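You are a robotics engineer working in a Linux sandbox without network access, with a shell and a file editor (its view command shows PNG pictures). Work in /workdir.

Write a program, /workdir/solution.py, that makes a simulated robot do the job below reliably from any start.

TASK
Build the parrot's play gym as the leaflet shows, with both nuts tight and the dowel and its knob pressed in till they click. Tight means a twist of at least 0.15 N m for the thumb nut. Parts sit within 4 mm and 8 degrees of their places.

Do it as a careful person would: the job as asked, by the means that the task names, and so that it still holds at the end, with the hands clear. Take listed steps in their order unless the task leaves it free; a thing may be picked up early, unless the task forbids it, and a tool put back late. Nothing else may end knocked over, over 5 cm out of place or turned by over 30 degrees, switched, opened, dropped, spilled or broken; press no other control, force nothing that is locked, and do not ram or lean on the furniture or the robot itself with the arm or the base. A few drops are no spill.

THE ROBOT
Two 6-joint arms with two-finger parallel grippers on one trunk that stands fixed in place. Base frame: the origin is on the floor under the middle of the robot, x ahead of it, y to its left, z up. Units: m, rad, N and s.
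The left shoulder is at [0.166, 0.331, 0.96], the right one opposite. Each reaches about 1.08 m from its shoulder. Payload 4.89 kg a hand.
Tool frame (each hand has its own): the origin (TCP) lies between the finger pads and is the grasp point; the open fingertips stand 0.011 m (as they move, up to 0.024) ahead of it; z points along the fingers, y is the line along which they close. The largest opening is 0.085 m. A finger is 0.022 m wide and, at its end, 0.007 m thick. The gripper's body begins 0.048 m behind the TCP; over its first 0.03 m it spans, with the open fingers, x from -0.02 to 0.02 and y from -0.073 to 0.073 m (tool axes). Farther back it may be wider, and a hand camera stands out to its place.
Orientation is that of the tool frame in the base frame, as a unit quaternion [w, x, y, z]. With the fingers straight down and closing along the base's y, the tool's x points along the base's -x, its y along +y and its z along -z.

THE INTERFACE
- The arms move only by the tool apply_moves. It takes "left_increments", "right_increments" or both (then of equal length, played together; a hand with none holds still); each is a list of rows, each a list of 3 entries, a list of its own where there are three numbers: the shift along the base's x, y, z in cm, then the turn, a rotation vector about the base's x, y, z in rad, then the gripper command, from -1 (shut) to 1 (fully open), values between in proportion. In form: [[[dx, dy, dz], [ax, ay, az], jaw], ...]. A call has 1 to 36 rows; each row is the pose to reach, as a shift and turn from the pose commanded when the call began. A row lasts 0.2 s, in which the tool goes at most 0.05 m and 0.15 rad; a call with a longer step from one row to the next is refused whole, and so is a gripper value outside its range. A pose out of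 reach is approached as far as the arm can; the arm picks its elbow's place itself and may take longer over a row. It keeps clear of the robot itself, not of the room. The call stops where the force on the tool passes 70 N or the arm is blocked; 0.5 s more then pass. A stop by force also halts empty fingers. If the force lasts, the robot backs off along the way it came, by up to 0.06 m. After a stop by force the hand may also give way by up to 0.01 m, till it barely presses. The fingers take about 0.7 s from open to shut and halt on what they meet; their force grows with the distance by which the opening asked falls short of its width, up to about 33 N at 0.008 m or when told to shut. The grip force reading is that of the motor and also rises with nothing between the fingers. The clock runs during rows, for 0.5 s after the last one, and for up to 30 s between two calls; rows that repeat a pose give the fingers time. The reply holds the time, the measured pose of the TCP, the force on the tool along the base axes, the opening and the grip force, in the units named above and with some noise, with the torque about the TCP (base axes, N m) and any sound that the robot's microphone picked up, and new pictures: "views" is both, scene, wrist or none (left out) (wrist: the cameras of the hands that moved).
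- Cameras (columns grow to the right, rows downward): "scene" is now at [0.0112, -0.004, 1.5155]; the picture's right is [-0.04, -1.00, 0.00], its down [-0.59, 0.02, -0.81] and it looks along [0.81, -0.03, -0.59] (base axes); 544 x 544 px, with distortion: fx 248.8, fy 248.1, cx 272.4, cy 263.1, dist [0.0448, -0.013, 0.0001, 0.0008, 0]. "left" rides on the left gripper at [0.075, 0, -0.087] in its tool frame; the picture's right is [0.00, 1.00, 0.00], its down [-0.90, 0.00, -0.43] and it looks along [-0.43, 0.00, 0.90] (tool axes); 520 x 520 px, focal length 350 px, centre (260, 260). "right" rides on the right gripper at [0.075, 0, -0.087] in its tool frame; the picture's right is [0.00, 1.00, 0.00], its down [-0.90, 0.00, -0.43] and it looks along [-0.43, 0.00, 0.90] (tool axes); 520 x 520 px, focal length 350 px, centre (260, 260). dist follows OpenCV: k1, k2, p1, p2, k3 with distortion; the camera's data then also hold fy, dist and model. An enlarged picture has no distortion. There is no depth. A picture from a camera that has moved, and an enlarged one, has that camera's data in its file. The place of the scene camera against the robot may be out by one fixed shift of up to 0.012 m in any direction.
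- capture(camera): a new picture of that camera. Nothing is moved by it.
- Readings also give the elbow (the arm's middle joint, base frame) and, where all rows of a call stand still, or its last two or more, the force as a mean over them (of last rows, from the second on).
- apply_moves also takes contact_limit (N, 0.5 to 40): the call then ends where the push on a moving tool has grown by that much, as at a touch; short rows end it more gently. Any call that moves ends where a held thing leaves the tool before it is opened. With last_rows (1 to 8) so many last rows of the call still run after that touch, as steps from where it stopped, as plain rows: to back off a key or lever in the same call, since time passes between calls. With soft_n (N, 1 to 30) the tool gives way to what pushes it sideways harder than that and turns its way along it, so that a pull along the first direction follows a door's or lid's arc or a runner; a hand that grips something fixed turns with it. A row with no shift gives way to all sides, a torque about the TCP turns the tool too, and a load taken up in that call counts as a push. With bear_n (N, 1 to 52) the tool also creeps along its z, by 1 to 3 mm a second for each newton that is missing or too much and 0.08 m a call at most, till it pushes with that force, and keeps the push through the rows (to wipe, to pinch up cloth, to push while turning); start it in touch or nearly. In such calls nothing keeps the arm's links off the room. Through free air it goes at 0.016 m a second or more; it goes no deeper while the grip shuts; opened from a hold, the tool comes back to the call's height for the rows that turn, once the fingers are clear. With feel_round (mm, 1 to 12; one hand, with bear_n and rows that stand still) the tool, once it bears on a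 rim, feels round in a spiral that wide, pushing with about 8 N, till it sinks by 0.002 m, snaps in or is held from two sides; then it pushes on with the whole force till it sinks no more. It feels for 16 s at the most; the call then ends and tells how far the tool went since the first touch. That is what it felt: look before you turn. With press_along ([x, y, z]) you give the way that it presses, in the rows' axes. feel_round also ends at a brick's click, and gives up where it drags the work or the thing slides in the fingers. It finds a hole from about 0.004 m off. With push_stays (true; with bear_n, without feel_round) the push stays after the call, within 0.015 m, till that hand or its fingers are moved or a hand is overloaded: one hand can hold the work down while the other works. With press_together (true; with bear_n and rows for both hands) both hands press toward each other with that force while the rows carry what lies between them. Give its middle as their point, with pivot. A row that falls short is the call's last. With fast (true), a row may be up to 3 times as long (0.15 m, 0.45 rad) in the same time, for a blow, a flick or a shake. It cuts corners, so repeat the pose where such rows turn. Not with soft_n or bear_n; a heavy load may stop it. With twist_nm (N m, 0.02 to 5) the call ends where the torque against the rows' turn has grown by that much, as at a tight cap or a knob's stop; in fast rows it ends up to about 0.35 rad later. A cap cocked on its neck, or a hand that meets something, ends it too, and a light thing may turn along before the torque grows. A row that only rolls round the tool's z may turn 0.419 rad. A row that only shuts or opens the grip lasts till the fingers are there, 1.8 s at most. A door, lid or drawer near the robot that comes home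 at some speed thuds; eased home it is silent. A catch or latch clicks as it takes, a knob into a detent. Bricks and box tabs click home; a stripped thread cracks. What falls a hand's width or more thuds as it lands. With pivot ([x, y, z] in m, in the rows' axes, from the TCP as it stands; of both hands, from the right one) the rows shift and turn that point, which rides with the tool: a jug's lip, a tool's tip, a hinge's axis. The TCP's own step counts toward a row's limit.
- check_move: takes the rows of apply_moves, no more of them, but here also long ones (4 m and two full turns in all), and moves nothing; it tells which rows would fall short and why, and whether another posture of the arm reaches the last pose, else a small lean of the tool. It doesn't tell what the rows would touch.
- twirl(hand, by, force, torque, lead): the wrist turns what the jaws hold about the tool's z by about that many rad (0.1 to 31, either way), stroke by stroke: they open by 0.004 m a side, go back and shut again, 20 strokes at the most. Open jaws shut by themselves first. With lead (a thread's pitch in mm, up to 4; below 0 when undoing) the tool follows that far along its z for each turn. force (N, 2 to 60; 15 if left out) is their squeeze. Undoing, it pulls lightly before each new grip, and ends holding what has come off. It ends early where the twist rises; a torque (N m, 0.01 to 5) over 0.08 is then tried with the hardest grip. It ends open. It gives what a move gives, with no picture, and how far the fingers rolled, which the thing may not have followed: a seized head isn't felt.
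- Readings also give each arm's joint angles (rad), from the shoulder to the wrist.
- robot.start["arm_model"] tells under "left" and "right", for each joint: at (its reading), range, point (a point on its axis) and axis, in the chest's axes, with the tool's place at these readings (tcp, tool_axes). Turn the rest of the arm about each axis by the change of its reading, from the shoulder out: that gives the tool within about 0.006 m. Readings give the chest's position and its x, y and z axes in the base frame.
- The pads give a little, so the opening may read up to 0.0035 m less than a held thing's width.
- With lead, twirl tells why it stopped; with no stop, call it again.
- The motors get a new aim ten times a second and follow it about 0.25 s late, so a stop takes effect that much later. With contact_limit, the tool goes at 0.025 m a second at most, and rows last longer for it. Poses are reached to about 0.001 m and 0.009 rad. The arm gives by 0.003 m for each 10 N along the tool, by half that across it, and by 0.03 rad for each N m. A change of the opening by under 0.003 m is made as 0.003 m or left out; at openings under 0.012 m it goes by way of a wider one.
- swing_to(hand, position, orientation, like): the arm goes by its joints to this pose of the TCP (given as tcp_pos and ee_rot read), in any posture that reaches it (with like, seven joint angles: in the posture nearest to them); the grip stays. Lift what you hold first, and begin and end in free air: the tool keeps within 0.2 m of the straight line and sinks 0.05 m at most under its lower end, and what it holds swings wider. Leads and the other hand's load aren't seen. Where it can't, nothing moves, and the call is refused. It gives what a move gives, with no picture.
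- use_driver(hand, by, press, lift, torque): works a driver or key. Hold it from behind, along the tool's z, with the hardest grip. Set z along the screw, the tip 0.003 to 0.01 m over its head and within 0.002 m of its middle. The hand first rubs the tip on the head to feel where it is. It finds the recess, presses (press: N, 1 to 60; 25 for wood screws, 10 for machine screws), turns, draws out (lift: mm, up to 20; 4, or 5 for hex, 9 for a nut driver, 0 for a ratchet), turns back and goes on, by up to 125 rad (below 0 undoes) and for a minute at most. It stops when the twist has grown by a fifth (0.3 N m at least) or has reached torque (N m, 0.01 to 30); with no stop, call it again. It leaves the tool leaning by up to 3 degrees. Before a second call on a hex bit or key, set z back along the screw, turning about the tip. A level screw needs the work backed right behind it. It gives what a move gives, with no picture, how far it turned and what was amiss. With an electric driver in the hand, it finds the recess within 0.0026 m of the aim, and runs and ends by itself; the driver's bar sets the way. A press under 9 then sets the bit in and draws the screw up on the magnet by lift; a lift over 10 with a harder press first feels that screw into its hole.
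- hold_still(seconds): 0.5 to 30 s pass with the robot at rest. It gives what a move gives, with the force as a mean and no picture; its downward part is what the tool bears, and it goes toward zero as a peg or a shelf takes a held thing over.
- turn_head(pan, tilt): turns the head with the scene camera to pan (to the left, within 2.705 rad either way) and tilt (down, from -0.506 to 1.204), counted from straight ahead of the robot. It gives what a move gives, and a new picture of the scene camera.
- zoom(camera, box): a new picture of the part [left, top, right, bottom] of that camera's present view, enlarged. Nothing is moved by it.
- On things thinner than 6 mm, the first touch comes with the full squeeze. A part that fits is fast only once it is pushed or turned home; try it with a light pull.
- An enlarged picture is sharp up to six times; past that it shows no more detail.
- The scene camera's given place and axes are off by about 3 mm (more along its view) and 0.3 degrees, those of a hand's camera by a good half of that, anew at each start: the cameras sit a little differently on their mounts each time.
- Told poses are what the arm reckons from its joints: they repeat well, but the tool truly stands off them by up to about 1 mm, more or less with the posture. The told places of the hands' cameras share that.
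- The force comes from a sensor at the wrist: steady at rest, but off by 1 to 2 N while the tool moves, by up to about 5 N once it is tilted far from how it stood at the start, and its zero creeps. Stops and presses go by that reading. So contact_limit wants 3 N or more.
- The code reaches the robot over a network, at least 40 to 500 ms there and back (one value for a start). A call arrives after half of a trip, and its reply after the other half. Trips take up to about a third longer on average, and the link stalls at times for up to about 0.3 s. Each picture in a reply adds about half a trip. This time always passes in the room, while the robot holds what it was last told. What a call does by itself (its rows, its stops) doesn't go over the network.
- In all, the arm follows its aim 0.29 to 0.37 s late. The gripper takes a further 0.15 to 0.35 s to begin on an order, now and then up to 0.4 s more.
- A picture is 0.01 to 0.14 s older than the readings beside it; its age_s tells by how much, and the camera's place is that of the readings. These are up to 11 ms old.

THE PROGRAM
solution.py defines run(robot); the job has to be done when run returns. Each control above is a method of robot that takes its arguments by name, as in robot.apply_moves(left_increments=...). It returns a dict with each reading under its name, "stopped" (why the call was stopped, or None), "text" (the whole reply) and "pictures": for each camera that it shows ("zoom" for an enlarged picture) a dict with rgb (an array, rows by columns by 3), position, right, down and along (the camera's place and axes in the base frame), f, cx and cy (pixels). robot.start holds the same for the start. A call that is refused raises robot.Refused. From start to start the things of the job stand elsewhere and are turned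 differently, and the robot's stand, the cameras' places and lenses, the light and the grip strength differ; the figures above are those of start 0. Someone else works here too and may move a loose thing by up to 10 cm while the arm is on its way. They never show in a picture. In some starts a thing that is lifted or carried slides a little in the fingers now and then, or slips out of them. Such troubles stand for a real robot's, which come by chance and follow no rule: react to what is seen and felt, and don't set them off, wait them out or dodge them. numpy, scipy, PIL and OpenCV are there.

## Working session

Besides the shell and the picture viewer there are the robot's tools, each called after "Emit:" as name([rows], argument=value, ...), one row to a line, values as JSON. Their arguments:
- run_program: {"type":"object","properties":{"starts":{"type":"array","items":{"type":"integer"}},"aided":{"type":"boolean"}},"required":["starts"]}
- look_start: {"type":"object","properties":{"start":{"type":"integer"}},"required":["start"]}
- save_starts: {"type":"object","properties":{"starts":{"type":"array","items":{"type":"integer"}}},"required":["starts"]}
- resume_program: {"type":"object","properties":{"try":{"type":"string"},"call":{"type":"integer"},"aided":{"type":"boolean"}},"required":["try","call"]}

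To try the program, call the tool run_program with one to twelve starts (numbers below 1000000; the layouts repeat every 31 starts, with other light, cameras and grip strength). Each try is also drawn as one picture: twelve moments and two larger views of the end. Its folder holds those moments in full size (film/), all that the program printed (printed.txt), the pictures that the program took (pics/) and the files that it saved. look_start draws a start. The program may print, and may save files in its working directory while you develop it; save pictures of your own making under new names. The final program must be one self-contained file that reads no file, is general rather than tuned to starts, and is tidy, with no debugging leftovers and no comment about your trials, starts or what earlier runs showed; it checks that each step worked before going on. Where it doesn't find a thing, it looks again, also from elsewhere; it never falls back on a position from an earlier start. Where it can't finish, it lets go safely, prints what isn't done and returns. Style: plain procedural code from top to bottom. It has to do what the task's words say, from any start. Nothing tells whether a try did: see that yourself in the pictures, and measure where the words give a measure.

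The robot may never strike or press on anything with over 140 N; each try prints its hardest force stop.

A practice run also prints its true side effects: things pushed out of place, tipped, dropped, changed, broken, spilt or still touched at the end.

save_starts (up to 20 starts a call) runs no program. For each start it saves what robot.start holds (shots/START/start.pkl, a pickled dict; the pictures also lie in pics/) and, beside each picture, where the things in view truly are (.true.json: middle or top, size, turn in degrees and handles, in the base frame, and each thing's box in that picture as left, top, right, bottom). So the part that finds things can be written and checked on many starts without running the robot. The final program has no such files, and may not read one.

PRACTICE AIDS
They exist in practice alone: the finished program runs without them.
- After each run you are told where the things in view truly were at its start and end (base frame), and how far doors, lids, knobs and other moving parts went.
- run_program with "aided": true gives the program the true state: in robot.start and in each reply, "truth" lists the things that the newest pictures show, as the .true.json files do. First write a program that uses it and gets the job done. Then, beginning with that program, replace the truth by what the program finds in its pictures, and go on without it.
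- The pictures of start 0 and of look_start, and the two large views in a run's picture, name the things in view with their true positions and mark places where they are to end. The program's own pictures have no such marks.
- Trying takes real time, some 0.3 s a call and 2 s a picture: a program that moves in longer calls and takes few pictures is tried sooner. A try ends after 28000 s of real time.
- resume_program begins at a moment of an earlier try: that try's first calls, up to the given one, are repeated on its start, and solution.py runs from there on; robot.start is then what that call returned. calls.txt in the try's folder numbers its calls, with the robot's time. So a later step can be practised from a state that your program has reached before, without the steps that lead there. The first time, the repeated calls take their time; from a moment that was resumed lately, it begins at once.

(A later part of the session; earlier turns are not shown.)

Emit:
run_program(starts=[24,25,26,27,28,29,30,144,145,146], aided=false)

```text
start 24: the program ran to its end; ended at 1814 s after 682 calls; force stops 0; side effects: none; picture: runs/043_start24/film.png
truly, at the start (base frame, m): play gym base middle [0.843, 0.019, 0.752], turned -92.0 degrees; perch post middle [0.864, 0.413, 0.841], turned -87.0 degrees; perch post middle [0.939, 0.417, 0.841], turned -87.0 degrees; long perch middle [0.682, 0.077, 0.749], turned -99.0 degrees; ladder side middle [0.902, 0.359, 0.814], turned -87.0 degrees; ladder side middle [0.905, 0.305, 0.814], turned -87.0 degrees; red rung middle [0.733, 0.469, 0.749], turned 144.0 degrees; yellow rung middle [0.661, 0.31, 0.749], turned 67.0 degrees; green rung middle [0.767, 0.323, 0.749], turned -116.0 degrees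; blue rung middle [1.031, 0.156, 0.749], turned -85.0 degrees; blue chew block middle [0.694, -0.254, 0.749], turned 178.0 degrees; orange chew wheel middle [0.709, -0.345, 0.748], turned -23.0 degrees; purple chew block middle [0.635, -0.165, 0.749], turned 67.0 degrees; yellow chew wheel middle [0.813, -0.303, 0.748], turned -81.0 degrees; red chew block middle [0.986, -0.207, 0.749], turned 133.0 degrees; feed cup middle [1.001, -0.019, 0.758], turned -126.0 degrees
truly, at the end (base frame, m): play gym base middle [0.842, 0.019, 0.752], turned -93.0 degrees; perch post middle [0.904, -0.119, 0.844], turned -94.0 degrees; perch post middle [0.916, 0.151, 0.845], turned -94.0 degrees; long perch middle [0.91, 0.016, 0.924], turned -92.0 degrees; ladder side middle [0.817, 0.062, 0.817], turned -93.0 degrees; ladder side middle [0.82, 0.128, 0.817], turned -93.0 degrees; red rung middle [0.771, 0.098, 0.798], turned 87.0 degrees; yellow rung middle [0.802, 0.096, 0.824], turned -93.0 degrees; green rung middle [0.834, 0.095, 0.85], turned 87.0 degrees; blue rung middle [0.867, 0.094, 0.876], turned -93.0 degrees; blue chew block middle [0.801, -0.018, 0.78], turned -93.0 degrees; orange chew wheel middle [0.8, -0.017, 0.797], turned -9.0 degrees; purple chew block middle [0.8, -0.018, 0.814], turned 88.0 degrees; yellow chew wheel middle [0.8, -0.018, 0.831], turned -67.0 degrees; red chew block middle [0.8, -0.017, 0.848], turned 87.0 degrees; feed cup middle [0.843, -0.099, 0.774], turned -160.0 degrees
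The play gym is built.

start 25: the program ran to its end; ended at 1542 s after 603 calls; force stops 0; side effects: none; picture: runs/043_start25/film.png
truly, at the start (base frame, m): play gym base middle [0.883, 0.121, 0.752], turned -85.0 degrees; perch post middle [0.872, 0.49, 0.841], turned -76.0 degrees; long perch middle [0.702, 0.142, 0.749], turned -89.0 degrees; ladder side middle [0.919, 0.445, 0.814], turned -76.0 degrees; ladder side middle [0.932, 0.392, 0.814], turned -76.0 degrees; red rung middle [0.631, 0.258, 0.749], turned -82.0 degrees; yellow rung middle [0.755, 0.383, 0.749], turned -93.0 degrees; green rung middle [0.655, 0.393, 0.749], turned -108.0 degrees; blue rung middle [0.713, 0.517, 0.749], turned 48.0 degrees; blue chew block middle [0.709, -0.32, 0.749], turned 17.0 degrees; orange chew wheel middle [0.813, -0.39, 0.748], turned 178.0 degrees; purple chew block middle [0.615, -0.032, 0.749], turned 136.0 degrees; yellow chew wheel middle [0.827, -0.091, 0.748], turned -74.0 degrees; red chew block middle [0.787, -0.157, 0.749], turned -174.0 degrees; feed cup middle [0.935, -0.145, 0.758], turned 146.0 degrees; feed cup middle [1.063, -0.222, 0.758], turned -132.0 degrees
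truly, at the end (base frame, m): play gym base middle [0.847, 0.114, 0.752], turned -84.0 degrees; perch post middle [0.929, -0.014, 0.844], turned -85.0 degrees; perch post middle [0.9, 0.255, 0.844], turned -84.0 degrees; long perch middle [0.914, 0.12, 0.924], turned -84.0 degrees; ladder side middle [0.815, 0.152, 0.817], turned -84.0 degrees; ladder side middle [0.808, 0.218, 0.817], turned -84.0 degrees; red rung middle [0.764, 0.181, 0.798], turned -84.0 degrees; yellow rung middle [0.796, 0.184, 0.824], turned 95.0 degrees; green rung middle [0.828, 0.187, 0.85], turned 96.0 degrees; blue rung middle [0.859, 0.191, 0.876], turned -84.0 degrees; blue chew block middle [0.811, 0.071, 0.78], turned 97.0 degrees; orange chew wheel middle [0.811, 0.072, 0.797], turned -149.0 degrees; purple chew block middle [0.811, 0.072, 0.814], turned 157.0 degrees; yellow chew wheel middle [0.811, 0.071, 0.831], turned -16.0 degrees; red chew block middle [0.811, 0.072, 0.848], turned -174.0 degrees; feed cup middle [0.865, -0.003, 0.774], turned 122.0 degrees
The play gym is built.

start 26: the program ran to its end; ended at 1552 s after 636 calls; force stops 0; side effects: none; picture: runs/043_start26/film.png
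truly, at the start (base frame, m): play gym base middle [0.859, -0.066, 0.752], turned -90.0 degrees; perch post middle [0.84, 0.302, 0.841], turned -98.0 degrees; perch post middle [0.914, 0.291, 0.841], turned -98.0 degrees; long perch middle [0.725, -0.085, 0.749], turned -92.0 degrees; ladder side middle [0.867, 0.242, 0.814], turned -98.0 degrees; ladder side middle [0.859, 0.188, 0.814], turned -98.0 degrees; red rung middle [0.729, 0.17, 0.749], turned -114.0 degrees; yellow rung middle [0.637, 0.178, 0.749], turned -108.0 degrees; green rung middle [0.827, 0.411, 0.749], turned -49.0 degrees; blue rung middle [0.671, 0.398, 0.749], turned -101.0 degrees; blue chew block middle [0.852, -0.529, 0.749], turned -45.0 degrees; orange chew wheel middle [0.905, -0.384, 0.748], turned -41.0 degrees; purple chew block middle [0.743, -0.439, 0.749], turned -144.0 degrees; yellow chew wheel middle [0.745, -0.354, 0.748], turned 169.0 degrees; red chew block middle [0.754, -0.543, 0.749], turned -57.0 degrees; feed cup middle [0.932, -0.299, 0.758], turned -43.0 degrees
truly, at the end (base frame, m): play gym base middle [0.859, -0.066, 0.752], turned -90.0 degrees; perch post middle [0.928, -0.2, 0.844], turned -91.0 degrees; perch post middle [0.927, 0.07, 0.844], turned -90.0 degrees; long perch middle [0.927, -0.065, 0.924], turned -89.0 degrees; ladder side middle [0.832, -0.024, 0.817], turned -90.0 degrees; ladder side middle [0.832, 0.042, 0.817], turned -90.0 degrees; red rung middle [0.784, 0.01, 0.798], turned 90.0 degrees; yellow rung middle [0.815, 0.01, 0.824], turned -90.0 degrees; green rung middle [0.848, 0.01, 0.85], turned -90.0 degrees; blue rung middle [0.879, 0.01, 0.876], turned 90.0 degrees; blue chew block middle [0.819, -0.104, 0.78], turned 91.0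 degrees; orange chew wheel middle [0.819, -0.104, 0.797], turned -6.0 degrees; purple chew block middle [0.82, -0.104, 0.814], turned -149.0 degrees; yellow chew wheel middle [0.819, -0.103, 0.831], turned -168.0 degrees; red chew block middle [0.819, -0.103, 0.848], turned 0.0 degrees; feed cup middle [0.798, -0.184, 0.774], turned -15.0 degrees
The play gym is built.

start 27: the program ran to its end; ended at 1766 s after 627 calls; force stops 0; side effects: none; picture: runs/043_start27/film.png
truly, at the start (base frame, m): play gym base middle [0.896, 0.177, 0.752], turned -88.0 degrees; perch post middle [0.879, 0.547, 0.841], turned -88.0 degrees; perch post middle [0.954, 0.549, 0.841], turned -88.0 degrees; long perch middle [0.733, 0.086, 0.749], turned -98.0 degrees; ladder side middle [0.916, 0.492, 0.814], turned -88.0 degrees; ladder side middle [0.918, 0.438, 0.814], turned -88.0 degrees; red rung middle [0.67, 0.371, 0.749], turned -90.0 degrees; yellow rung middle [0.72, 0.415, 0.749], turned 99.0 degrees; green rung middle [0.787, 0.46, 0.749], turned -110.0 degrees; blue rung middle [0.748, 0.616, 0.749], turned 121.0 degrees; blue chew block middle [0.641, -0.047, 0.749], turned -127.0 degrees; orange chew wheel middle [1.016, -0.08, 0.748], turned -1.0 degrees; purple chew block middle [0.924, -0.142, 0.749], turned -22.0 degrees; yellow chew wheel middle [0.847, -0.065, 0.748], turned -37.0 degrees; red chew block middle [0.738, -0.255, 0.749], turned -22.0 degrees; feed cup middle [0.936, -0.055, 0.758], turned 135.0 degrees
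truly, at the end (base frame, m): play gym base middle [0.834, 0.178, 0.752], turned -87.0 degrees; perch post middle [0.909, 0.047, 0.844], turned -88.0 degrees; perch post middle [0.894, 0.317, 0.844], turned -88.0 degrees; long perch middle [0.902, 0.182, 0.924], turned -87.0 degrees; ladder side middle [0.805, 0.219, 0.817], turned -87.0 degrees; ladder side middle [0.801, 0.285, 0.817], turned -87.0 degrees; red rung middle [0.755, 0.249, 0.798], turned 93.0 degrees; yellow rung middle [0.787, 0.251, 0.824], turned -86.0 degrees; green rung middle [0.819, 0.252, 0.85], turned 93.0 degrees; blue rung middle [0.851, 0.256, 0.876], turned 93.0 degrees; blue chew block middle [0.796, 0.138, 0.78], turned -87.0 degrees; orange chew wheel middle [0.796, 0.138, 0.797], turned -21.0 degrees; purple chew block middle [0.796, 0.138, 0.814], turned -27.0 degrees; yellow chew wheel middle [0.796, 0.138, 0.831], turned -4.0 degrees; red chew block middle [0.796, 0.139, 0.848], turned -87.0 degrees; feed cup middle [0.846, 0.06, 0.774], turned 168.0 degrees
the right post is not where it was
the left post is not where it was
The play gym is built.

start 28: the program ran to its end; ended at 1307 s after 386 calls; force stops 0; side effects: none; picture: runs/043_start28/film.png
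truly, at the start (base frame, m): play gym base middle [0.833, 0.012, 0.752], turned 80.0 degrees; perch post middle [0.865, 0.378, 0.841], turned -90.0 degrees; perch post middle [0.94, 0.378, 0.841], turned -90.0 degrees; long perch middle [0.652, -0.073, 0.749], turned -90.0 degrees; ladder side middle [0.9, 0.322, 0.814], turned -90.0 degrees; ladder side middle [0.9, 0.268, 0.814], turned -90.0 degrees; red rung middle [0.751, 0.27, 0.749], turned 91.0 degrees; yellow rung middle [0.726, 0.491, 0.749], turned 169.0 degrees; green rung middle [0.931, 0.482, 0.749], turned 3.0 degrees; blue rung middle [0.739, 0.412, 0.749], turned -1.0 degrees; blue chew block middle [0.736, -0.447, 0.749], turned 37.0 degrees; orange chew wheel middle [0.83, -0.43, 0.748], turned 139.0 degrees; purple chew block middle [0.744, -0.367, 0.749], turned -167.0 degrees; yellow chew wheel middle [0.724, -0.216, 0.748], turned -147.0 degrees; red chew block middle [0.871, -0.248, 0.749], turned -77.0 degrees; feed cup middle [1.007, -0.454, 0.758], turned -141.0 degrees
truly, at the end (base frame, m): play gym base middle [0.834, 0.014, 0.752], turned 79.0 degrees; perch post middle [0.791, 0.159, 0.845], turned -102.0 degrees; perch post middle [0.742, -0.107, 0.845], turned -102.0 degrees; long perch middle [0.765, 0.026, 0.924], turned -101.0 degrees; ladder side middle [0.671, -0.148, 0.805], turned 60.0 degrees; ladder side middle [0.9, 0.268, 0.814], turned -90.0 degrees; red rung middle [0.751, 0.27, 0.749], turned 91.0 degrees; yellow rung middle [0.726, 0.491, 0.749], turned 169.0 degrees; green rung middle [0.931, 0.482, 0.749], turned 3.0 degrees; blue rung middle [0.739, 0.412, 0.749], turned -1.0 degrees; blue chew block middle [0.736, -0.447, 0.749], turned 37.0 degrees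; orange chew wheel middle [0.83, -0.43, 0.748], turned 139.0 degrees; purple chew block middle [0.744, -0.367, 0.749], turned -167.0 degrees; yellow chew wheel middle [0.724, -0.216, 0.748], turned -147.0 degrees; red chew block middle [0.871, -0.248, 0.749], turned -77.0 degrees; feed cup middle [1.007, -0.454, 0.758], turned -141.0 degrees
the right nut has slipped out of the fingers
the right nut is not at home in its seat
the left arm finds no clear way
the left arm finds no clear way
the left arm finds no clear way
the left arm finds no clear way
the left arm finds no clear way
the left arm finds no clear way
the left arm finds no clear way
the left arm finds no clear way
Not built in: right ladder side, left ladder side, red rung, yellow rung, green rung, blue rung, dowel, blue block, orange wheel, purple hexagon, yellow wheel, red block, green knob, back cup, front cup

start 29: the program ran to its end; ended at 1681 s after 664 calls; force stops 0; side effects: none; picture: runs/043_start29/film.png
truly, at the start (base frame, m): play gym base middle [0.867, -0.034, 0.752], turned -77.0 degrees; perch post middle [0.889, 0.341, 0.841], turned -86.0 degrees; perch post middle [0.964, 0.346, 0.841], turned -86.0 degrees; long perch middle [0.695, -0.06, 0.749], turned -90.0 degrees; ladder side middle [0.928, 0.287, 0.814], turned -86.0 degrees; ladder side middle [0.932, 0.233, 0.814], turned -86.0 degrees; red rung middle [0.74, 0.178, 0.749], turned -3.0 degrees; yellow rung middle [0.79, 0.433, 0.749], turned -118.0 degrees; green rung middle [0.648, 0.137, 0.749], turned -88.0 degrees; blue rung middle [0.674, 0.291, 0.749], turned 109.0 degrees; blue chew block middle [0.75, -0.379, 0.749], turned -125.0 degrees; orange chew wheel middle [0.941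, -0.255, 0.748], turned 42.0 degrees; purple chew block middle [0.685, -0.296, 0.749], turned 151.0 degrees; yellow chew wheel middle [0.824, -0.382, 0.748], turned -134.0 degrees; red chew block middle [0.906, -0.504, 0.749], turned -53.0 degrees; feed cup middle [1.012, -0.513, 0.758], turned -179.0 degrees
truly, at the end (base frame, m): play gym base middle [0.867, -0.034, 0.752], turned -78.0 degrees; perch post middle [0.963, -0.151, 0.844], turned -79.0 degrees; perch post middle [0.905, 0.112, 0.844], turned -79.0 degrees; long perch middle [0.935, -0.019, 0.924], turned -77.0 degrees; ladder side middle [0.832, 0.001, 0.817], turned -77.0 degrees; ladder side middle [0.818, 0.066, 0.817], turned -77.0 degrees; red rung middle [0.778, 0.024, 0.798], turned -77.0 degrees; yellow rung middle [0.809, 0.03, 0.824], turned 103.0 degrees; green rung middle [0.841, 0.037, 0.85], turned -77.0 degrees; blue rung middle [0.872, 0.045, 0.876], turned 102.0 degrees; blue chew block middle [0.837, -0.08, 0.78], turned 12.0 degrees; orange chew wheel middle [0.836, -0.08, 0.797], turned 53.0 degrees; purple chew block middle [0.835, -0.08, 0.814], turned 163.0 degrees; yellow chew wheel middle [0.836, -0.079, 0.831], turned -122.0 degrees; red chew block middle [0.835, -0.08, 0.848], turned 12.0 degrees; feed cup middle [0.899, -0.148, 0.774], turned 179.0 degrees
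the left nut is not where it was
the blue rung has slipped out of the fingers
The play gym is built.

start 30: the program ran to its end; ended at 1532 s after 594 calls; force stops 0; side effects: none; picture: runs/043_start30/film.png
truly, at the start (base frame, m): play gym base middle [0.855, 0.0, 0.752], turned -90.0 degrees; perch post middle [0.856, 0.353, 0.841], turned -88.0 degrees; perch post middle [0.931, 0.356, 0.841], turned -88.0 degrees; long perch middle [0.714, 0.116, 0.749], turned 87.0 degrees; ladder side middle [0.893, 0.298, 0.814], turned -88.0 degrees; ladder side middle [0.895, 0.244, 0.814], turned -88.0 degrees; red rung middle [0.717, 0.523, 0.749], turned 79.0 degrees; yellow rung middle [0.656, 0.136, 0.749], turned 80.0 degrees; green rung middle [0.922, 0.477, 0.749], turned 89.0 degrees; blue rung middle [0.778, 0.377, 0.749], turned -87.0 degrees; blue chew block middle [0.692, -0.465, 0.749], turned 65.0 degrees; orange chew wheel middle [1.029, -0.286, 0.748], turned 35.0 degrees; purple chew block middle [0.899, -0.417, 0.749], turned -146.0 degrees; yellow chew wheel middle [0.7, -0.182, 0.748], turned -20.0 degrees; red chew block middle [1.007, -0.102, 0.749], turned -150.0 degrees; feed cup middle [0.913, -0.236, 0.758], turned -97.0 degrees
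truly, at the end (base frame, m): play gym base middle [0.854, 0.0, 0.752], turned -90.0 degrees; perch post middle [0.921, -0.136, 0.844], turned -92.0 degrees; perch post middle [0.923, 0.134, 0.844], turned -92.0 degrees; long perch middle [0.922, 0.0, 0.924], turned 90.0 degrees; ladder side middle [0.827, 0.042, 0.817], turned -91.0 degrees; ladder side middle [0.828, 0.108, 0.817], turned -90.0 degrees; red rung middle [0.779, 0.075, 0.798], turned -91.0 degrees; yellow rung middle [0.811, 0.075, 0.824], turned 89.0 degrees; green rung middle [0.844, 0.074, 0.85], turned -91.0 degrees; blue rung middle [0.875, 0.076, 0.876], turned 89.0 degrees; blue chew block middle [0.813, -0.038, 0.78], turned 179.0 degrees; orange chew wheel middle [0.813, -0.038, 0.797], turned 50.0 degrees; purple chew block middle [0.813, -0.038, 0.814], turned -90.0 degrees; yellow chew wheel middle [0.813, -0.038, 0.831], turned -19.0 degrees; red chew block middle [0.813, -0.038, 0.848], turned 179.0 degrees; feed cup middle [0.859, -0.118, 0.774], turned -114.0 degrees
The play gym is built.

start 144: the program ran to its end; ended at 1572 s after 617 calls; force stops 0; side effects: none; picture: runs/043_start144/film.png
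truly, at the start (base frame, m): play gym base middle [0.842, 0.011, 0.752], turned -83.0 degrees; perch post middle [0.887, 0.415, 0.841], turned -79.0 degrees; perch post middle [0.96, 0.429, 0.841], turned -79.0 degrees; long perch middle [0.695, 0.05, 0.749], turned -90.0 degrees; ladder side middle [0.931, 0.367, 0.814], turned -79.0 degrees; ladder side middle [0.941, 0.313, 0.814], turned -79.0 degrees; red rung middle [0.658, 0.282, 0.749], turned -74.0 degrees; yellow rung middle [0.724, 0.294, 0.749], turned -90.0 degrees; green rung middle [0.807, 0.362, 0.749], turned -93.0 degrees; blue rung middle [0.693, 0.437, 0.749], turned 164.0 degrees; blue chew block middle [0.704, -0.336, 0.749], turned 170.0 degrees; orange chew wheel middle [0.727, -0.459, 0.748], turned 49.0 degrees; purple chew block middle [0.805, -0.424, 0.749], turned -113.0 degrees; yellow chew wheel middle [0.954, -0.267, 0.748], turned 67.0 degrees; red chew block middle [0.712, -0.264, 0.749], turned 105.0 degrees; feed cup middle [0.897, -0.409, 0.758], turned -87.0 degrees
truly, at the end (base frame, m): play gym base middle [0.842, 0.01, 0.752], turned -83.0 degrees; perch post middle [0.926, -0.116, 0.844], turned -84.0 degrees; perch post middle [0.893, 0.152, 0.844], turned -83.0 degrees; long perch middle [0.91, 0.018, 0.924], turned 97.0 degrees; ladder side middle [0.81, 0.048, 0.817], turned -83.0 degrees; ladder side middle [0.803, 0.114, 0.817], turned -83.0 degrees; red rung middle [0.759, 0.075, 0.798], turned -84.0 degrees; yellow rung middle [0.79, 0.078, 0.824], turned 96.0 degrees; green rung middle [0.822, 0.083, 0.85], turned 97.0 degrees; blue rung middle [0.854, 0.088, 0.876], turned 97.0 degrees; blue chew block middle [0.807, -0.033, 0.78], turned -82.0 degrees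; orange chew wheel middle [0.808, -0.032, 0.797], turned 77.0 degrees; purple chew block middle [0.807, -0.033, 0.814], turned -82.0 degrees; yellow chew wheel middle [0.807, -0.033, 0.831], turned 89.0 degrees; red chew block middle [0.807, -0.032, 0.848], turned 97.0 degrees; feed cup middle [0.795, -0.115, 0.774], turned -37.0 degrees
the left nut is not where it was
the blue rung has slipped out of the fingers
The play gym is built.

start 145: the program ran to its end; ended at 2167 s after 867 calls; force stops 0; side effects: none; picture: runs/043_start145/film.png
truly, at the start (base frame, m): play gym base middle [0.848, 0.133, 0.752], turned -98.0 degrees; perch post middle [0.887, 0.499, 0.841], turned -93.0 degrees; perch post middle [0.962, 0.496, 0.841], turned -93.0 degrees; long perch middle [0.695, 0.15, 0.749], turned -90.0 degrees; ladder side middle [0.919, 0.442, 0.814], turned -93.0 degrees; ladder side middle [0.916, 0.388, 0.814], turned -93.0 degrees; red rung middle [0.696, 0.367, 0.749], turned -40.0 degrees; yellow rung middle [0.904, 0.628, 0.749], turned 3.0 degrees; green rung middle [0.805, 0.456, 0.749], turned -85.0 degrees; blue rung middle [0.751, 0.59, 0.749], turned 113.0 degrees; blue chew block middle [1.057, -0.218, 0.749], turned 73.0 degrees; orange chew wheel middle [0.753, -0.178, 0.748], turned -161.0 degrees; purple chew block middle [0.9, -0.363, 0.749], turned 122.0 degrees; yellow chew wheel middle [1.014, 0.041, 0.748], turned -13.0 degrees; red chew block middle [1.0, -0.126, 0.749], turned -48.0 degrees; feed cup middle [0.961, -0.208, 0.758], turned -19.0 degrees
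truly, at the end (base frame, m): play gym base middle [0.849, 0.133, 0.752], turned -98.0 degrees; perch post middle [0.897, -0.01, 0.845], turned -98.0 degrees; perch post middle [0.935, 0.256, 0.845], turned -99.0 degrees; long perch middle [0.916, 0.123, 0.924], turned -98.0 degrees; ladder side middle [0.828, 0.178, 0.817], turned -98.0 degrees; ladder side middle [0.837, 0.243, 0.817], turned -98.0 degrees; red rung middle [0.785, 0.217, 0.798], turned 82.0 degrees; yellow rung middle [0.817, 0.212, 0.824], turned 83.0 degrees; green rung middle [0.849, 0.208, 0.85], turned -97.0 degrees; blue rung middle [0.88, 0.202, 0.876], turned 82.0 degrees; blue chew block middle [0.803, 0.101, 0.78], turned 172.0 degrees; orange chew wheel middle [0.804, 0.101, 0.797], turned -140.0 degrees; purple chew block middle [0.803, 0.101, 0.814], turned 141.0 degrees; yellow chew wheel middle [0.803, 0.101, 0.831], turned 1.0 degrees; red chew block middle [0.803, 0.101, 0.848], turned -99.0 degrees; feed cup middle [0.837, 0.015, 0.774], turned 3.0 degrees
the perch is not where it was
the perch has slipped out of the fingers
the right nut has slipped out of the fingers
the right arm was stopped: stopped in row 3 (right hand): the held thing left the tool; the commanded pose is now the measured one
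the right nut is nowhere to be seen
The play gym is built.

start 146: the program ran to its end; ended at 1615 s after 607 calls; force stops 0; side effects: none; picture: runs/043_start146/film.png
truly, at the start (base frame, m): play gym base middle [0.849, 0.015, 0.752], turned -95.0 degrees; perch post middle [0.873, 0.374, 0.841], turned -86.0 degrees; perch post middle [0.948, 0.379, 0.841], turned -86.0 degrees; long perch middle [0.67, -0.044, 0.749], turned -94.0 degrees; ladder side middle [0.912, 0.321, 0.814], turned -86.0 degrees; ladder side middle [0.916, 0.267, 0.814], turned -86.0 degrees; red rung middle [0.743, 0.376, 0.749], turned 31.0 degrees; yellow rung middle [0.738, 0.256, 0.749], turned -86.0 degrees; green rung middle [0.659, 0.257, 0.749], turned -75.0 degrees; blue rung middle [0.891, 0.471, 0.749], turned 170.0 degrees; blue chew block middle [0.914, -0.218, 0.749], turned -33.0 degrees; orange chew wheel middle [0.678, -0.267, 0.748], turned 67.0 degrees; purple chew block middle [0.709, -0.44, 0.749], turned -141.0 degrees; yellow chew wheel middle [0.978, -0.236, 0.748], turned -5.0 degrees; red chew block middle [0.863, -0.438, 0.749], turned 96.0 degrees; feed cup middle [1.006, -0.34, 0.758], turned 95.0 degrees
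truly, at the end (base frame, m): play gym base middle [0.849, 0.014, 0.752], turned -95.0 degrees; perch post middle [0.904, -0.126, 0.845], turned -96.0 degrees; perch post middle [0.93, 0.142, 0.845], turned -97.0 degrees; long perch middle [0.917, 0.008, 0.924], turned -95.0 degrees; ladder side middle [0.827, 0.058, 0.817], turned -95.0 degrees; ladder side middle [0.833, 0.124, 0.817], turned -95.0 degrees; red rung middle [0.782, 0.096, 0.798], turned -95.0 degrees; yellow rung middle [0.814, 0.093, 0.824], turned -95.0 degrees; green rung middle [0.845, 0.09, 0.85], turned -96.0 degrees; blue rung middle [0.877, 0.088, 0.876], turned 85.0 degrees; blue chew block middle [0.806, -0.02, 0.78], turned -6.0 degrees; orange chew wheel middle [0.805, -0.02, 0.797], turned 108.0 degrees; purple chew block middle [0.805, -0.019, 0.814], turned -157.0 degrees; yellow chew wheel middle [0.805, -0.02, 0.831], turned -27.0 degrees; red chew block middle [0.805, -0.02, 0.848], turned 84.0 degrees; feed cup middle [0.776, -0.098, 0.774], turned 109.0 degrees
The play gym is built.
```

View /workdir/runs/043_start28/film.png

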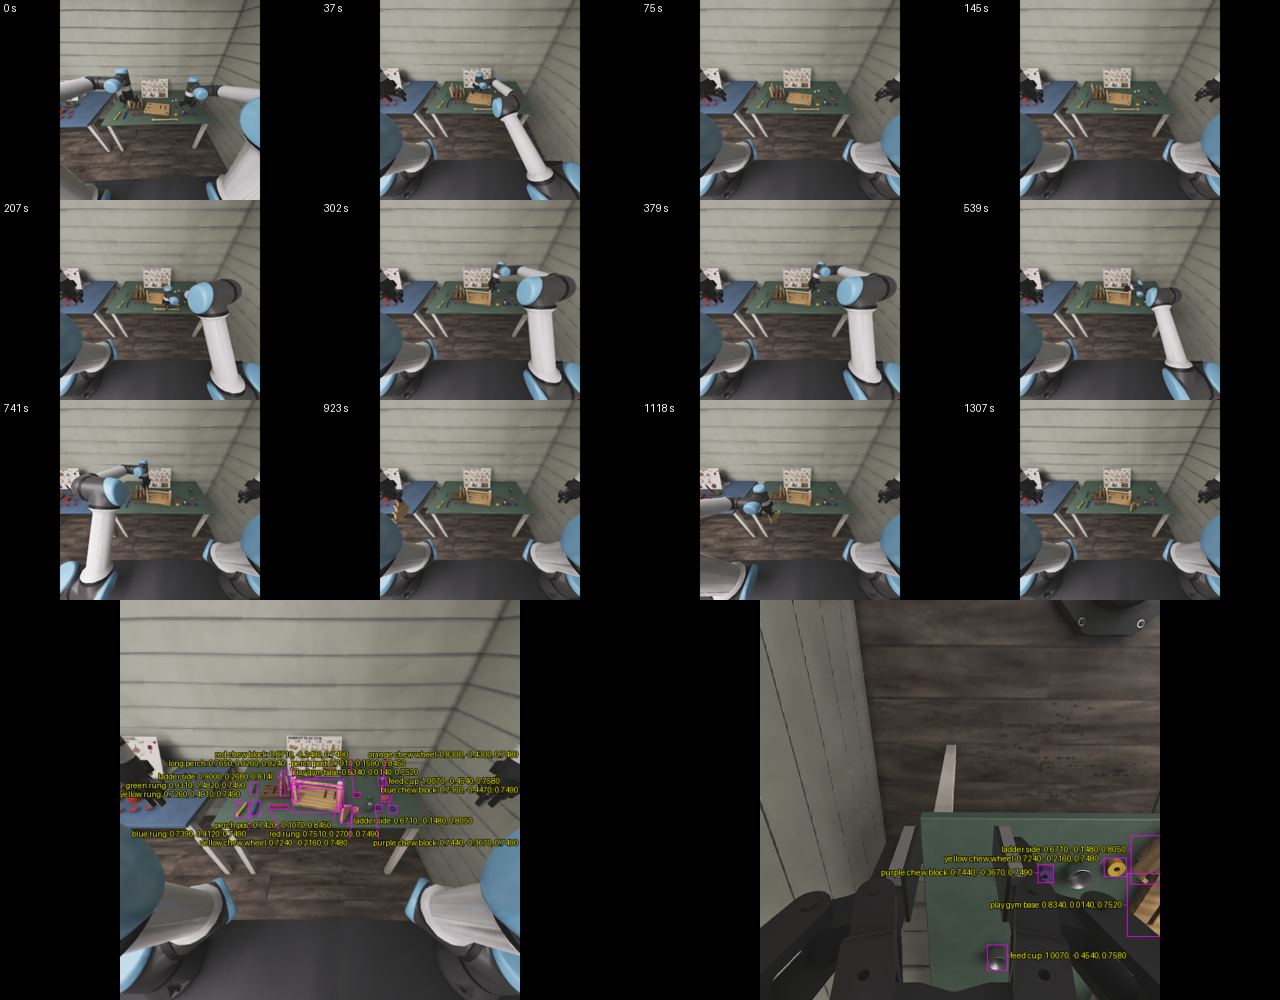

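```bash
cd /workdir; tail -30 runs/043_start28/calls.txt | cut -c1-150; cat src/70_planning.py
```

```text
357 1176.8 s apply_moves
358 1181.8 s apply_moves
359 1181.9 s zoom
360 1182.1 s zoom
361 1182.2 s zoom
362 1195.3 s apply_moves
363 1195.4 s zoom
364 1205.5 s apply_moves
365 1210.4 s apply_moves
366 1210.5 s capture
367 1212.4 s apply_moves
368 1215.4 s apply_moves
369 1216.8 s apply_moves
370 1218.7 s apply_moves
371 1244.8 s apply_moves
372 1252.6 s apply_moves
373 1253.7 s apply_moves
374 1253.8 s zoom
375 1254.0 s zoom
376 1254.1 s zoom
377 1284.8 s apply_moves
378 1292.6 s apply_moves
379 1293.9 s apply_moves
380 1294.0 s capture
381 1296.4 s apply_moves
382 1296.5 s capture
383 1298.8 s apply_moves
384 1300.0 s apply_moves
385 1301.7 s apply_moves
386 1306.9 s apply_moves
# ---------------------------------------------------------------- choosing grips

@functools.lru_cache(maxsize=None)
def grips(kind_name):
    """The ways to hold a kind of part: tool poses in the part's frame, their widths and their costs."""
    shape, found = shapes()[kind_name], []
    aside = 2 if kind_name == "nut" else 7           # a nut's knurled rim creeps off the edge of a pad
    offsets = np.array(list(itertools.product((0, -aside, aside), [0], (3.5, 5, 7, 11, 17))))
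    pad = pad_points((1, -1))
    for point, closing, width, extra in KINDS[kind_name]["pinches"]:
        down = unit(closing * closing[2] - Z) if abs(closing[2]) < 1 else X
        for angle in range(-180, 180, 10):
            start = frame(np.cross(closing, down), closing, down, np.array(point) * MM) @ spin(Y, angle)
            touch, bite = [depth_outside(shape, apply(start, (offsets[:, None] + pad * [1, y, 1]).reshape(-1, 3) * MM))
                           .min(1).reshape(len(offsets), -1) < 0 for y in (width / 2 - 0.4, width / 2 + 0.9)]
            for offset, touched in zip(offsets[~bite.any(1)], touch[~bite.any(1)]):
                if touched.sum() >= 4:
                    spread = np.sqrt(pad[touched][:, [0, 2]].var(0).sum())
                    found.append((start @ pose(offset * MM - Z * reach_of_tips(width * MM)), width * MM,
                                  extra + 4 / (spread + 0.5) + 0.03 * abs(offset[0]) + 1.5 / offset[2]))
    return [np.array(column) for column in zip(*found)]


def grips_of(name):
    """The ways to hold a part; while it is held, only the one."""
    thing = THINGS[name]
    if thing["hand"] is None:
        return grips(thing["kind"])
    return inverse(thing["in_hand"])[None], np.array([thing["width"]]), np.zeros(1)


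def pose_costs(hand, at, lift, longest=MAX_STRETCH - 0.002):
    """How awkward tool poses are, from which the tool must also rise by lift; inf where out of reach."""
    stance = posture(hand, at)
    stretch = np.maximum(stance["stretch"], posture(hand, shifted(at, Z * lift))["stretch"])
    tilt = np.degrees(np.arccos(np.clip(-at[..., 2, 2], -1, 1)))
    cost = ((tilt / 50) ** 2 + np.maximum(0, stretch - 0.775) / 0.04 + 0.15 * np.abs(stance["roll"])
            + 0.8 * np.maximum(0, at[..., 2, 0]))
    return np.where((stretch < longest) & (tilt < 76), cost, np.inf)


def foreseen(name, meanwhile=True):
    """What will stand about when this part's turn comes; with meanwhile, also what stands about until then."""
    earlier = [part for part in ORDER[:ORDER.index(name)] if not THINGS[part]["done"]]
    return (solids([name] + ([] if meanwhile else earlier))
            + [(THINGS[part]["shape"], seat_pose(part), 0.0) for part in earlier])


def site(name, T, lift, others, skew=0, gap=FINGER_GAP):
    """A pose among other solids at which the part is to be taken or left, with a first cost of each grip and turn.

    With a skew (degrees) the fingers come down that far askew, and turn the part as they close."""
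    thing, (held, widths, _) = THINGS[name], grips_of(name)
    gripped, gap = turned(T, Z * np.radians(skew), apply(T, thing["shape"]["middle"])), gap + 0.6 * MM * abs(skew)
    flips = KINDS[thing["kind"]]["flips"][:None if lean(T) > 45 or thing["hand"] else 1]
    at = np.vstack([gripped @ KINDS[thing["kind"]]["turns"] @ flip for flip in flips])[None] @ held[:, None]
    lowest = (at[..., 2, 3] + reach_of_tips(widths)[:, None] * at[..., 2, 2] - 0.011 * np.abs(at[..., 2, 0])
              - ((widths[:, None] + gap) / 2 + 0.007) * np.abs(at[..., 2, 1]))
    floor = apply(T, thing["shape"]["cloud"])[:, 2].min()
    if thing["kind"] in ("perch", "rung"):
        floor = level_under(at[..., :3, 3] + 0.02 * at[..., :3, 2])
    over_floor = (lowest - floor) / MM
    lowest_tip, longest = (-4, MAX_STRETCH + 0.001) if thing["hand"] else (1.5, MAX_STRETCH - 0.002)
    usable = (over_floor > lowest_tip) & (at[..., 2, 2] < -0.2)
    costs = {hand: np.full(usable.shape, np.inf) for hand in HANDS}
    for hand in [thing["hand"]] if thing["hand"] else HANDS:
        costs[hand][usable] = (pose_costs(hand, at[usable], lift, longest)
                               + 0.5 * np.maximum(0, 2.5 - over_floor[usable]))
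    return dict(name=name, T=T, gripped=gripped, gap=gap, lift=lift, others=others, at=at, costs=costs,
                hovers={}, barred=0)


def way_out(hand, at, opening, part, others, spare=AMPLE_ROOM):
    """A clear way for the open hand from the part: the pose where it ends and its clearance."""
    best = (None, 0.0)
    for way in (-at[:3, 2], unit(Z - at[:3, 2]), Z):
        least = spare
        for distance in np.arange(0.012, 0.2, 0.012):
            U = shifted(at, way * distance)
            least = hand_room(hand, U, opening, others, least) if in_reach(hand, U) else 0.0
            if least <= best[1] or min(room(shape, U, part, 2 * MM) for shape in hand_shapes(in_mm(opening))) < 2 * MM:
                break
            if distance > 0.03 and all(hand_room(hand, U, o, part + others, 0.01) >= 0.01 for o in (0.0, opening)):
                best = U, least
                break
        if best[1] >= spare:
            break
    return best


def access(hand, place, at, width):
    """For the tool pose at which a part is held at a site: where the empty hand hovers, and the least clearance."""
    opening, others, shape = width + place["gap"], place["others"], THINGS[place["name"]]["shape"]
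    part, gripped = [(shape, place["T"], 0.0)], [(shape, place["gripped"], 0.0)]
    if (room(hand_shapes(in_mm(width))[1], at, gripped, 2 * MM) < 2 * MM
            or min(room(piece, at, part, 2 * MM) for piece in hand_shapes(in_mm(opening))) < 2 * MM):
        return None, 0.0
    spare = hand_room(hand, at, opening, others, AMPLE_ROOM)
    for height in np.linspace(0, place["lift"], int(place["lift"] / 0.015) + 2):
        if spare > LEAST_ROOM:
            spare = hand_room(hand, shifted(at, Z * height), width, others, spare)
    return way_out(hand, at, opening, part, others, spare) if spare > LEAST_ROOM else (None, 0.0)


def check_site(place, hand, grip, turn):
    """Add to a first cost what the lack of room makes of it."""
    hover, spare = access(hand, place, place["at"][grip, turn], grips_of(place["name"])[1][grip])
    place["hovers"][hand, grip, turn] = hover
    place["barred"] += hover is None
    place["costs"][hand][grip, turn] += (AMPLE_ROOM - spare) / (3 * MM) if spare > LEAST_ROOM else np.inf


def totals(source, target):
    own = grips_of(source["name"])[2]
    return np.array([own + source["costs"][hand].min(1) + target["costs"][hand].min(1) for hand in HANDS])


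def choose_grip(source, target, patience=8000):
    """The best hand and grip to bring the part from one site to the other, or None."""
    _, widths, own = grips_of(source["name"])
    total, best = totals(source, target), None
    for count in range(patience):
        side, grip = np.unravel_index(total.argmin(), total.shape)
        if total[side, grip] >= (best["cost"] - 0.01 * count if best else np.inf):
            break
        hand = HANDS[side]
        keys = [(hand, grip, place["costs"][hand][grip].argmin()) for place in (source, target)]
        unchecked = [(place, key) for place, key in zip((source, target), keys) if key not in place["hovers"]]
        if unchecked:
            place, key = max(unchecked[::-1], key=lambda pair: pair[0]["barred"])
            check_site(place, *key)
            total[side, grip] = own[grip] + source["costs"][hand][grip].min() + target["costs"][hand][grip].min()
        else:
            best = dict(hand=hand, cost=total[side, grip], width=widths[grip], source=source, target=target,
                        hover=source["hovers"][keys[0]], take=source["at"][keys[0][1:]],
                        leave=target["at"][keys[1][1:]])
    return best


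def elbow_room(points, others):
    """How far the points lie, seen from above, from the table's edge, the other solids and the base's rim."""
    spare = np.array([cv2.pointPolygonTest(JOB["table outline"], tuple(point[:2]), True) - 0.03 for point in points])
    for shape, T, _ in others:
        rim = cv2.convexHull(apply(T, shape["cloud"])[:, :2].astype(np.float32))
        apart = np.array([-cv2.pointPolygonTest(rim, tuple(point[:2]), True) for point in points])
        spare = np.minimum(spare, np.abs(apart) if shape is shapes()["base"] else apart)
    return spare


def free_spots(name, others, count):
    """Roomy places on the table or on the bare base, where both hands can get at a part."""
    spots = box(np.arange(0.6, 0.95, 0.025), np.arange(-0.35, 0.36, 0.025), [0])
    spots[:, 2] = level_under(spots)
    spare, base = np.where(from_cup_holes(spots) < 0.025, 0, elbow_room(spots, others)), THINGS["base"]
    if THINGS[name]["shape"]["size"] < SMALL:
        holes = apply(base["T"], base["shape"]["points"][base["shape"]["owner"] < 0])
        spare = np.minimum(spare, np.linalg.norm(spots[:, None, :2] - holes[:, :2], axis=2).min(1) + 0.005)
    far = np.hypot(spots[:, 0] - 0.06, np.abs(spots[:, 1]) + 0.42)
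    worth, chosen = np.where(spare > 0.022, np.minimum(spare, 0.045) - 0.12 * far, -np.inf), []
    while len(chosen) < count and worth.max() > -np.inf:
        chosen.append(spots[worth.argmax()])
        worth[np.linalg.norm(spots - chosen[-1], axis=1) < 0.06] = -np.inf
    return chosen


def rest_sites(name, start):
    """Sites at which the part, taken from the pose start, can be laid down for a while."""
    thing, others = THINGS[name], foreseen(name)
    if name == "perch":
        for y in (-0.02, 0.01, -0.06):
            T = THINGS["base"]["T"] @ pose((-0.07, y, BASE_TOP * MM)) @ spin(Z, 90)
            if room(thing["shape"], shifted(T, Z * 0.006), others, 0.005) >= 0.005:
                yield site(name, T, LIFT_OFF, others)
    rests = resting(thing)[1:] if thing["kind"] in ("post", "dowel") else [
        way for way in resting(thing) if lean(way[0]) < lean(start) + 45]
    spots = free_spots(name, others, 12 if thing["kind"] == "side" else 6)
    for spot, (rest, period) in itertools.product(spots, rests):
        for yaw in np.arange(0, period or 1, 30):
            T = pose(spot) @ spin(Z, yaw) @ rest
            feet = apply(T, thing["shape"]["cloud"])
            steady = ((level_under(feet) == spot[2]).all()
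                      and all(on_table(foot, 0.03) for foot in feet[::1 + len(feet) // 40]))
            if steady and room(thing["shape"], shifted(T, Z * 0.008), others, 0.007) >= 0.007:
                yield site(name, T, LIFT_OFF, others)


def seat_pose(name, height=0.0, offset=0 * X):
    """Where the part belongs, raised by a height and set off, going by how the base and its mates truly stand."""
    thing, base = THINGS[name], THINGS["base"]["T"]
    T = base @ shifted(thing["seat"], Z * height + offset)
    mates = [THINGS[mate] for mate in thing["mates"]]
    if not mates or not all(mate["done"] for mate in mates):
        return T
    anchors = [(thing["seat"][0, 3], mate["seat"][1, 3], thing["seat"][2, 3] + height) for mate in mates]
    found = np.array([apply(mate["T"] @ inverse(mate["seat"]), anchor) for mate, anchor in zip(mates, anchors)])
    yaw = np.degrees(np.arctan2(*(found[0] - found[-1])[1::-1])) - 90 if len(mates) > 1 else heading(T)
    return pose([*found.mean(0)[:2], T[2, 3]] + offset) @ spin(Z, yaw)


def best_first(places, bound):
    """The most promising of the sites in turn, going by a bound on their cost that rises as grips are ruled out."""
    places = list(places)
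    for _ in range(min(30, len(places))):
        place = places.pop(np.argmin([bound(place) for place in places]))
        if bound(place) == np.inf:
            return
        yield place


def plan_detour(name, source, seat, best=None):
    """A plan that lays the part down where a better grip can be had, if that beats the best so far."""
    def bound(rest):
        return totals(source, rest).min() + totals(rest, seat).min()

    for rest in best_first(rest_sites(name, source["T"]), bound):
        if best and bound(rest) >= best["cost"] - (not best["final"]):
            break
        first = choose_grip(source, rest, 800)
        second = first and choose_grip(rest, seat, 800)
        if second and (best is None or first["cost"] + second["cost"] < best["cost"]):
            best = dict(first, final=False, cost=first["cost"] + second["cost"])
    return best


def plan_shift(name, source=None):
    """A plan that lays the part down in the open; unless it is held already, where there is a way on from."""
    def bound(rest):
        return totals(source or rest, rest).min() + lean(rest["T"]) / 12 + 3 * rest["T"][0, 2]

    seat, rests = seat_site(name), best_first(rest_sites(name, THINGS[name]["T"]), bound)
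    for plan in itertools.islice(filter(None, (choose_grip(source or rest, rest, 800) for rest in rests)), 10):
        if not source or choose_grip(plan["target"], seat) or plan_detour(name, plan["target"], seat):
            return dict(plan, final=False)
    return None


def seat_site(name):
    """The part's seat as a site; a nut's grip has to leave the arm a good swing clockwise."""
    seat = site(name, seat_pose(name), THINGS[name]["entry"] + HOVER, foreseen(name, meanwhile=False))
    for costs in seat["costs"].values() if THINGS[name]["kind"] == "nut" else ():
        ahead = np.cumprod([np.roll(costs < np.inf, k, axis=1) for k in range(8)], axis=0).sum(0)
        costs[:] = np.where(ahead > 3, costs + 0.25 * (8 - ahead), np.inf)
    return seat


def source_site(name, others):
    thing = THINGS[name]
    return site(name, thing["T"], thing["entry"] + HOVER if thing["on"] else LIFT_OFF, others)


def plan_move(name, others, straight=True):
    """How to fetch the part from among these solids to its seat, or else to a place from where that can be done."""
    source, seat = source_site(name, others), seat_site(name)
    best = choose_grip(source, seat) if straight else None
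    best = best and dict(best, final=True)
    if best is None or best["cost"] > AWKWARD:
        best = plan_detour(name, source, seat, best)
    return best


def plan_askew(name):
    """A plan that brings a loose part into the open although the fingers have little room or can't get square to it."""
    thing, others = THINGS[name], solids([name])
    for skew in () if thing["on"] else (0, 15, -15, 30, -30, 40, -40, 50, -50):
        source = site(name, thing["T"], LIFT_OFF, others, skew, FINGER_GAP if skew else 0.004)
        free = not skew or all(room(thing["shape"], shifted(T, Z * 3 * MM), others, MM) >= MM
                               for T in line(thing["T"], source["gripped"]))
        plan = free and choose_grip(source, source, 800) and plan_shift(name, source)
        if plan:
            return plan
    return None


def loose_near(name, distance):
    """The other loose parts that lie within a distance of this one, the nearest first."""
    thing = THINGS[name]
    apart = {part: room(thing["shape"], thing["T"], [(THINGS[part]["shape"], THINGS[part]["T"], 0.0)], distance)
             for part in ORDER if part != name and THINGS[part]["T"] is not None and not THINGS[part]["on"]}
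    return [part for part in sorted(apart, key=apart.get) if apart[part] < distance]


def plan_clearing(name):
    """A plan that lays a loose neighbour down elsewhere, if it is such neighbours that bar the way; or None."""
    near = loose_near(name, 0.06)
    source = source_site(name, solids([name, *near]))
    for part in near if near and choose_grip(source, source, 800) else ():
        plan = plan_shift(part, source_site(part, solids([part])))
        if plan:
            return plan
    return None


def fingertip_presses(name):
    """Hands and tool poses with the shut fingertips just over the part's top and room to come down; the best first."""
    thing, others = THINGS[name], solids([name])
    shape, part = thing["shape"], [(thing["shape"], thing["T"], 0.0)]
    skin, inner = apply(thing["T"], shape["skin"]), apply(thing["T"], (shape["skin"] + shape["cores"]) / 2)
    found = []
    for x, y, _ in inner[np.unique(np.round(inner[:, :2] / 0.012), axis=0, return_index=True)[1]]:
        top = np.array([x, y, skin[np.linalg.norm(skin[:, :2] - [x, y], axis=1) < 0.011, 2].max(initial=0.0) + 0.003])
        off_middle = np.linalg.norm((top - apply(thing["T"], shape["middle"]))[:2])
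        for yaw, pitch in itertools.product(range(-180, 180, 30), (0, 20, 40, 55)):
            T = pointing(top, yaw, pitch) @ pose([-0.009 * (pitch > 0), 0, -reach_of_tips(0.0)])
            found += [(pose_costs(hand, T, LIFT_OFF) + off_middle / 0.015, hand, T) for hand in HANDS]
    return [(hand, T) for cost, hand, T in sorted(found, key=lambda press: press[0])[:1500] if cost < np.inf
            and all(hand_room(hand, shifted(T, Z * height), 0.0, near, LEAST_ROOM) >= LEAST_ROOM
                    for height, near in ((-0.004, others), (0.0, part), (LIFT_OFF, others)))]


def plan_drag(name):
    """A hand, a pose from which it presses on a loose part, and a shift that draws the part into the open; or None."""
    thing, others = THINGS[name], solids([name])
    shape, start = thing["shape"], thing["T"]
    fixed = solids([part for part in ORDER if not THINGS[part]["on"]])
    skin = apply(start, shape["skin"][::1 + len(shape["skin"]) // 60])
    rolls = len(KINDS[thing["kind"]]["turns"]) == ROUND and 45 < lean(start) < 135
    length = unit(start[:3, 2] * [1, 1, 0]) if rolls else X
    rings = lathe([(distance, 0) for distance in (0.018, 0.04, 0.07, 0.1)], 24)
    shifts = rings[(np.abs(rings[:, 1]) < 0.019) | (not rolls)] @ [length, np.cross(Z, length), Z]

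    def burden(shift):
        return (0.1 * np.linalg.norm(shift) + 0.3 * max(0.8, from_shoulders(skin + shift).mean())
                - np.minimum(elbow_room(skin + shift, others), 0.03).mean())

    worst, presses = burden(0 * X) - 0.002, fingertip_presses(name)
    for value, *shift in sorted((burden(shift), *shift) for shift in shifts):
        path = line(start, shifted(start, shift), 0.005)
        if value < worst and all(room(shape, shifted(T, Z * 0.004), fixed, MM) > -MM for T in path):
            for hand, at in presses[:150]:
                if all(in_reach(hand, T)
                       and hand_room(hand, shifted(T, -0.004 * Z), 0.0, others, LEAST_ROOM) >= LEAST_ROOM
                       for T in line(at, shifted(at, shift), 0.008)[::-1]):
                    return hand, at, np.array(shift)
    return None
```

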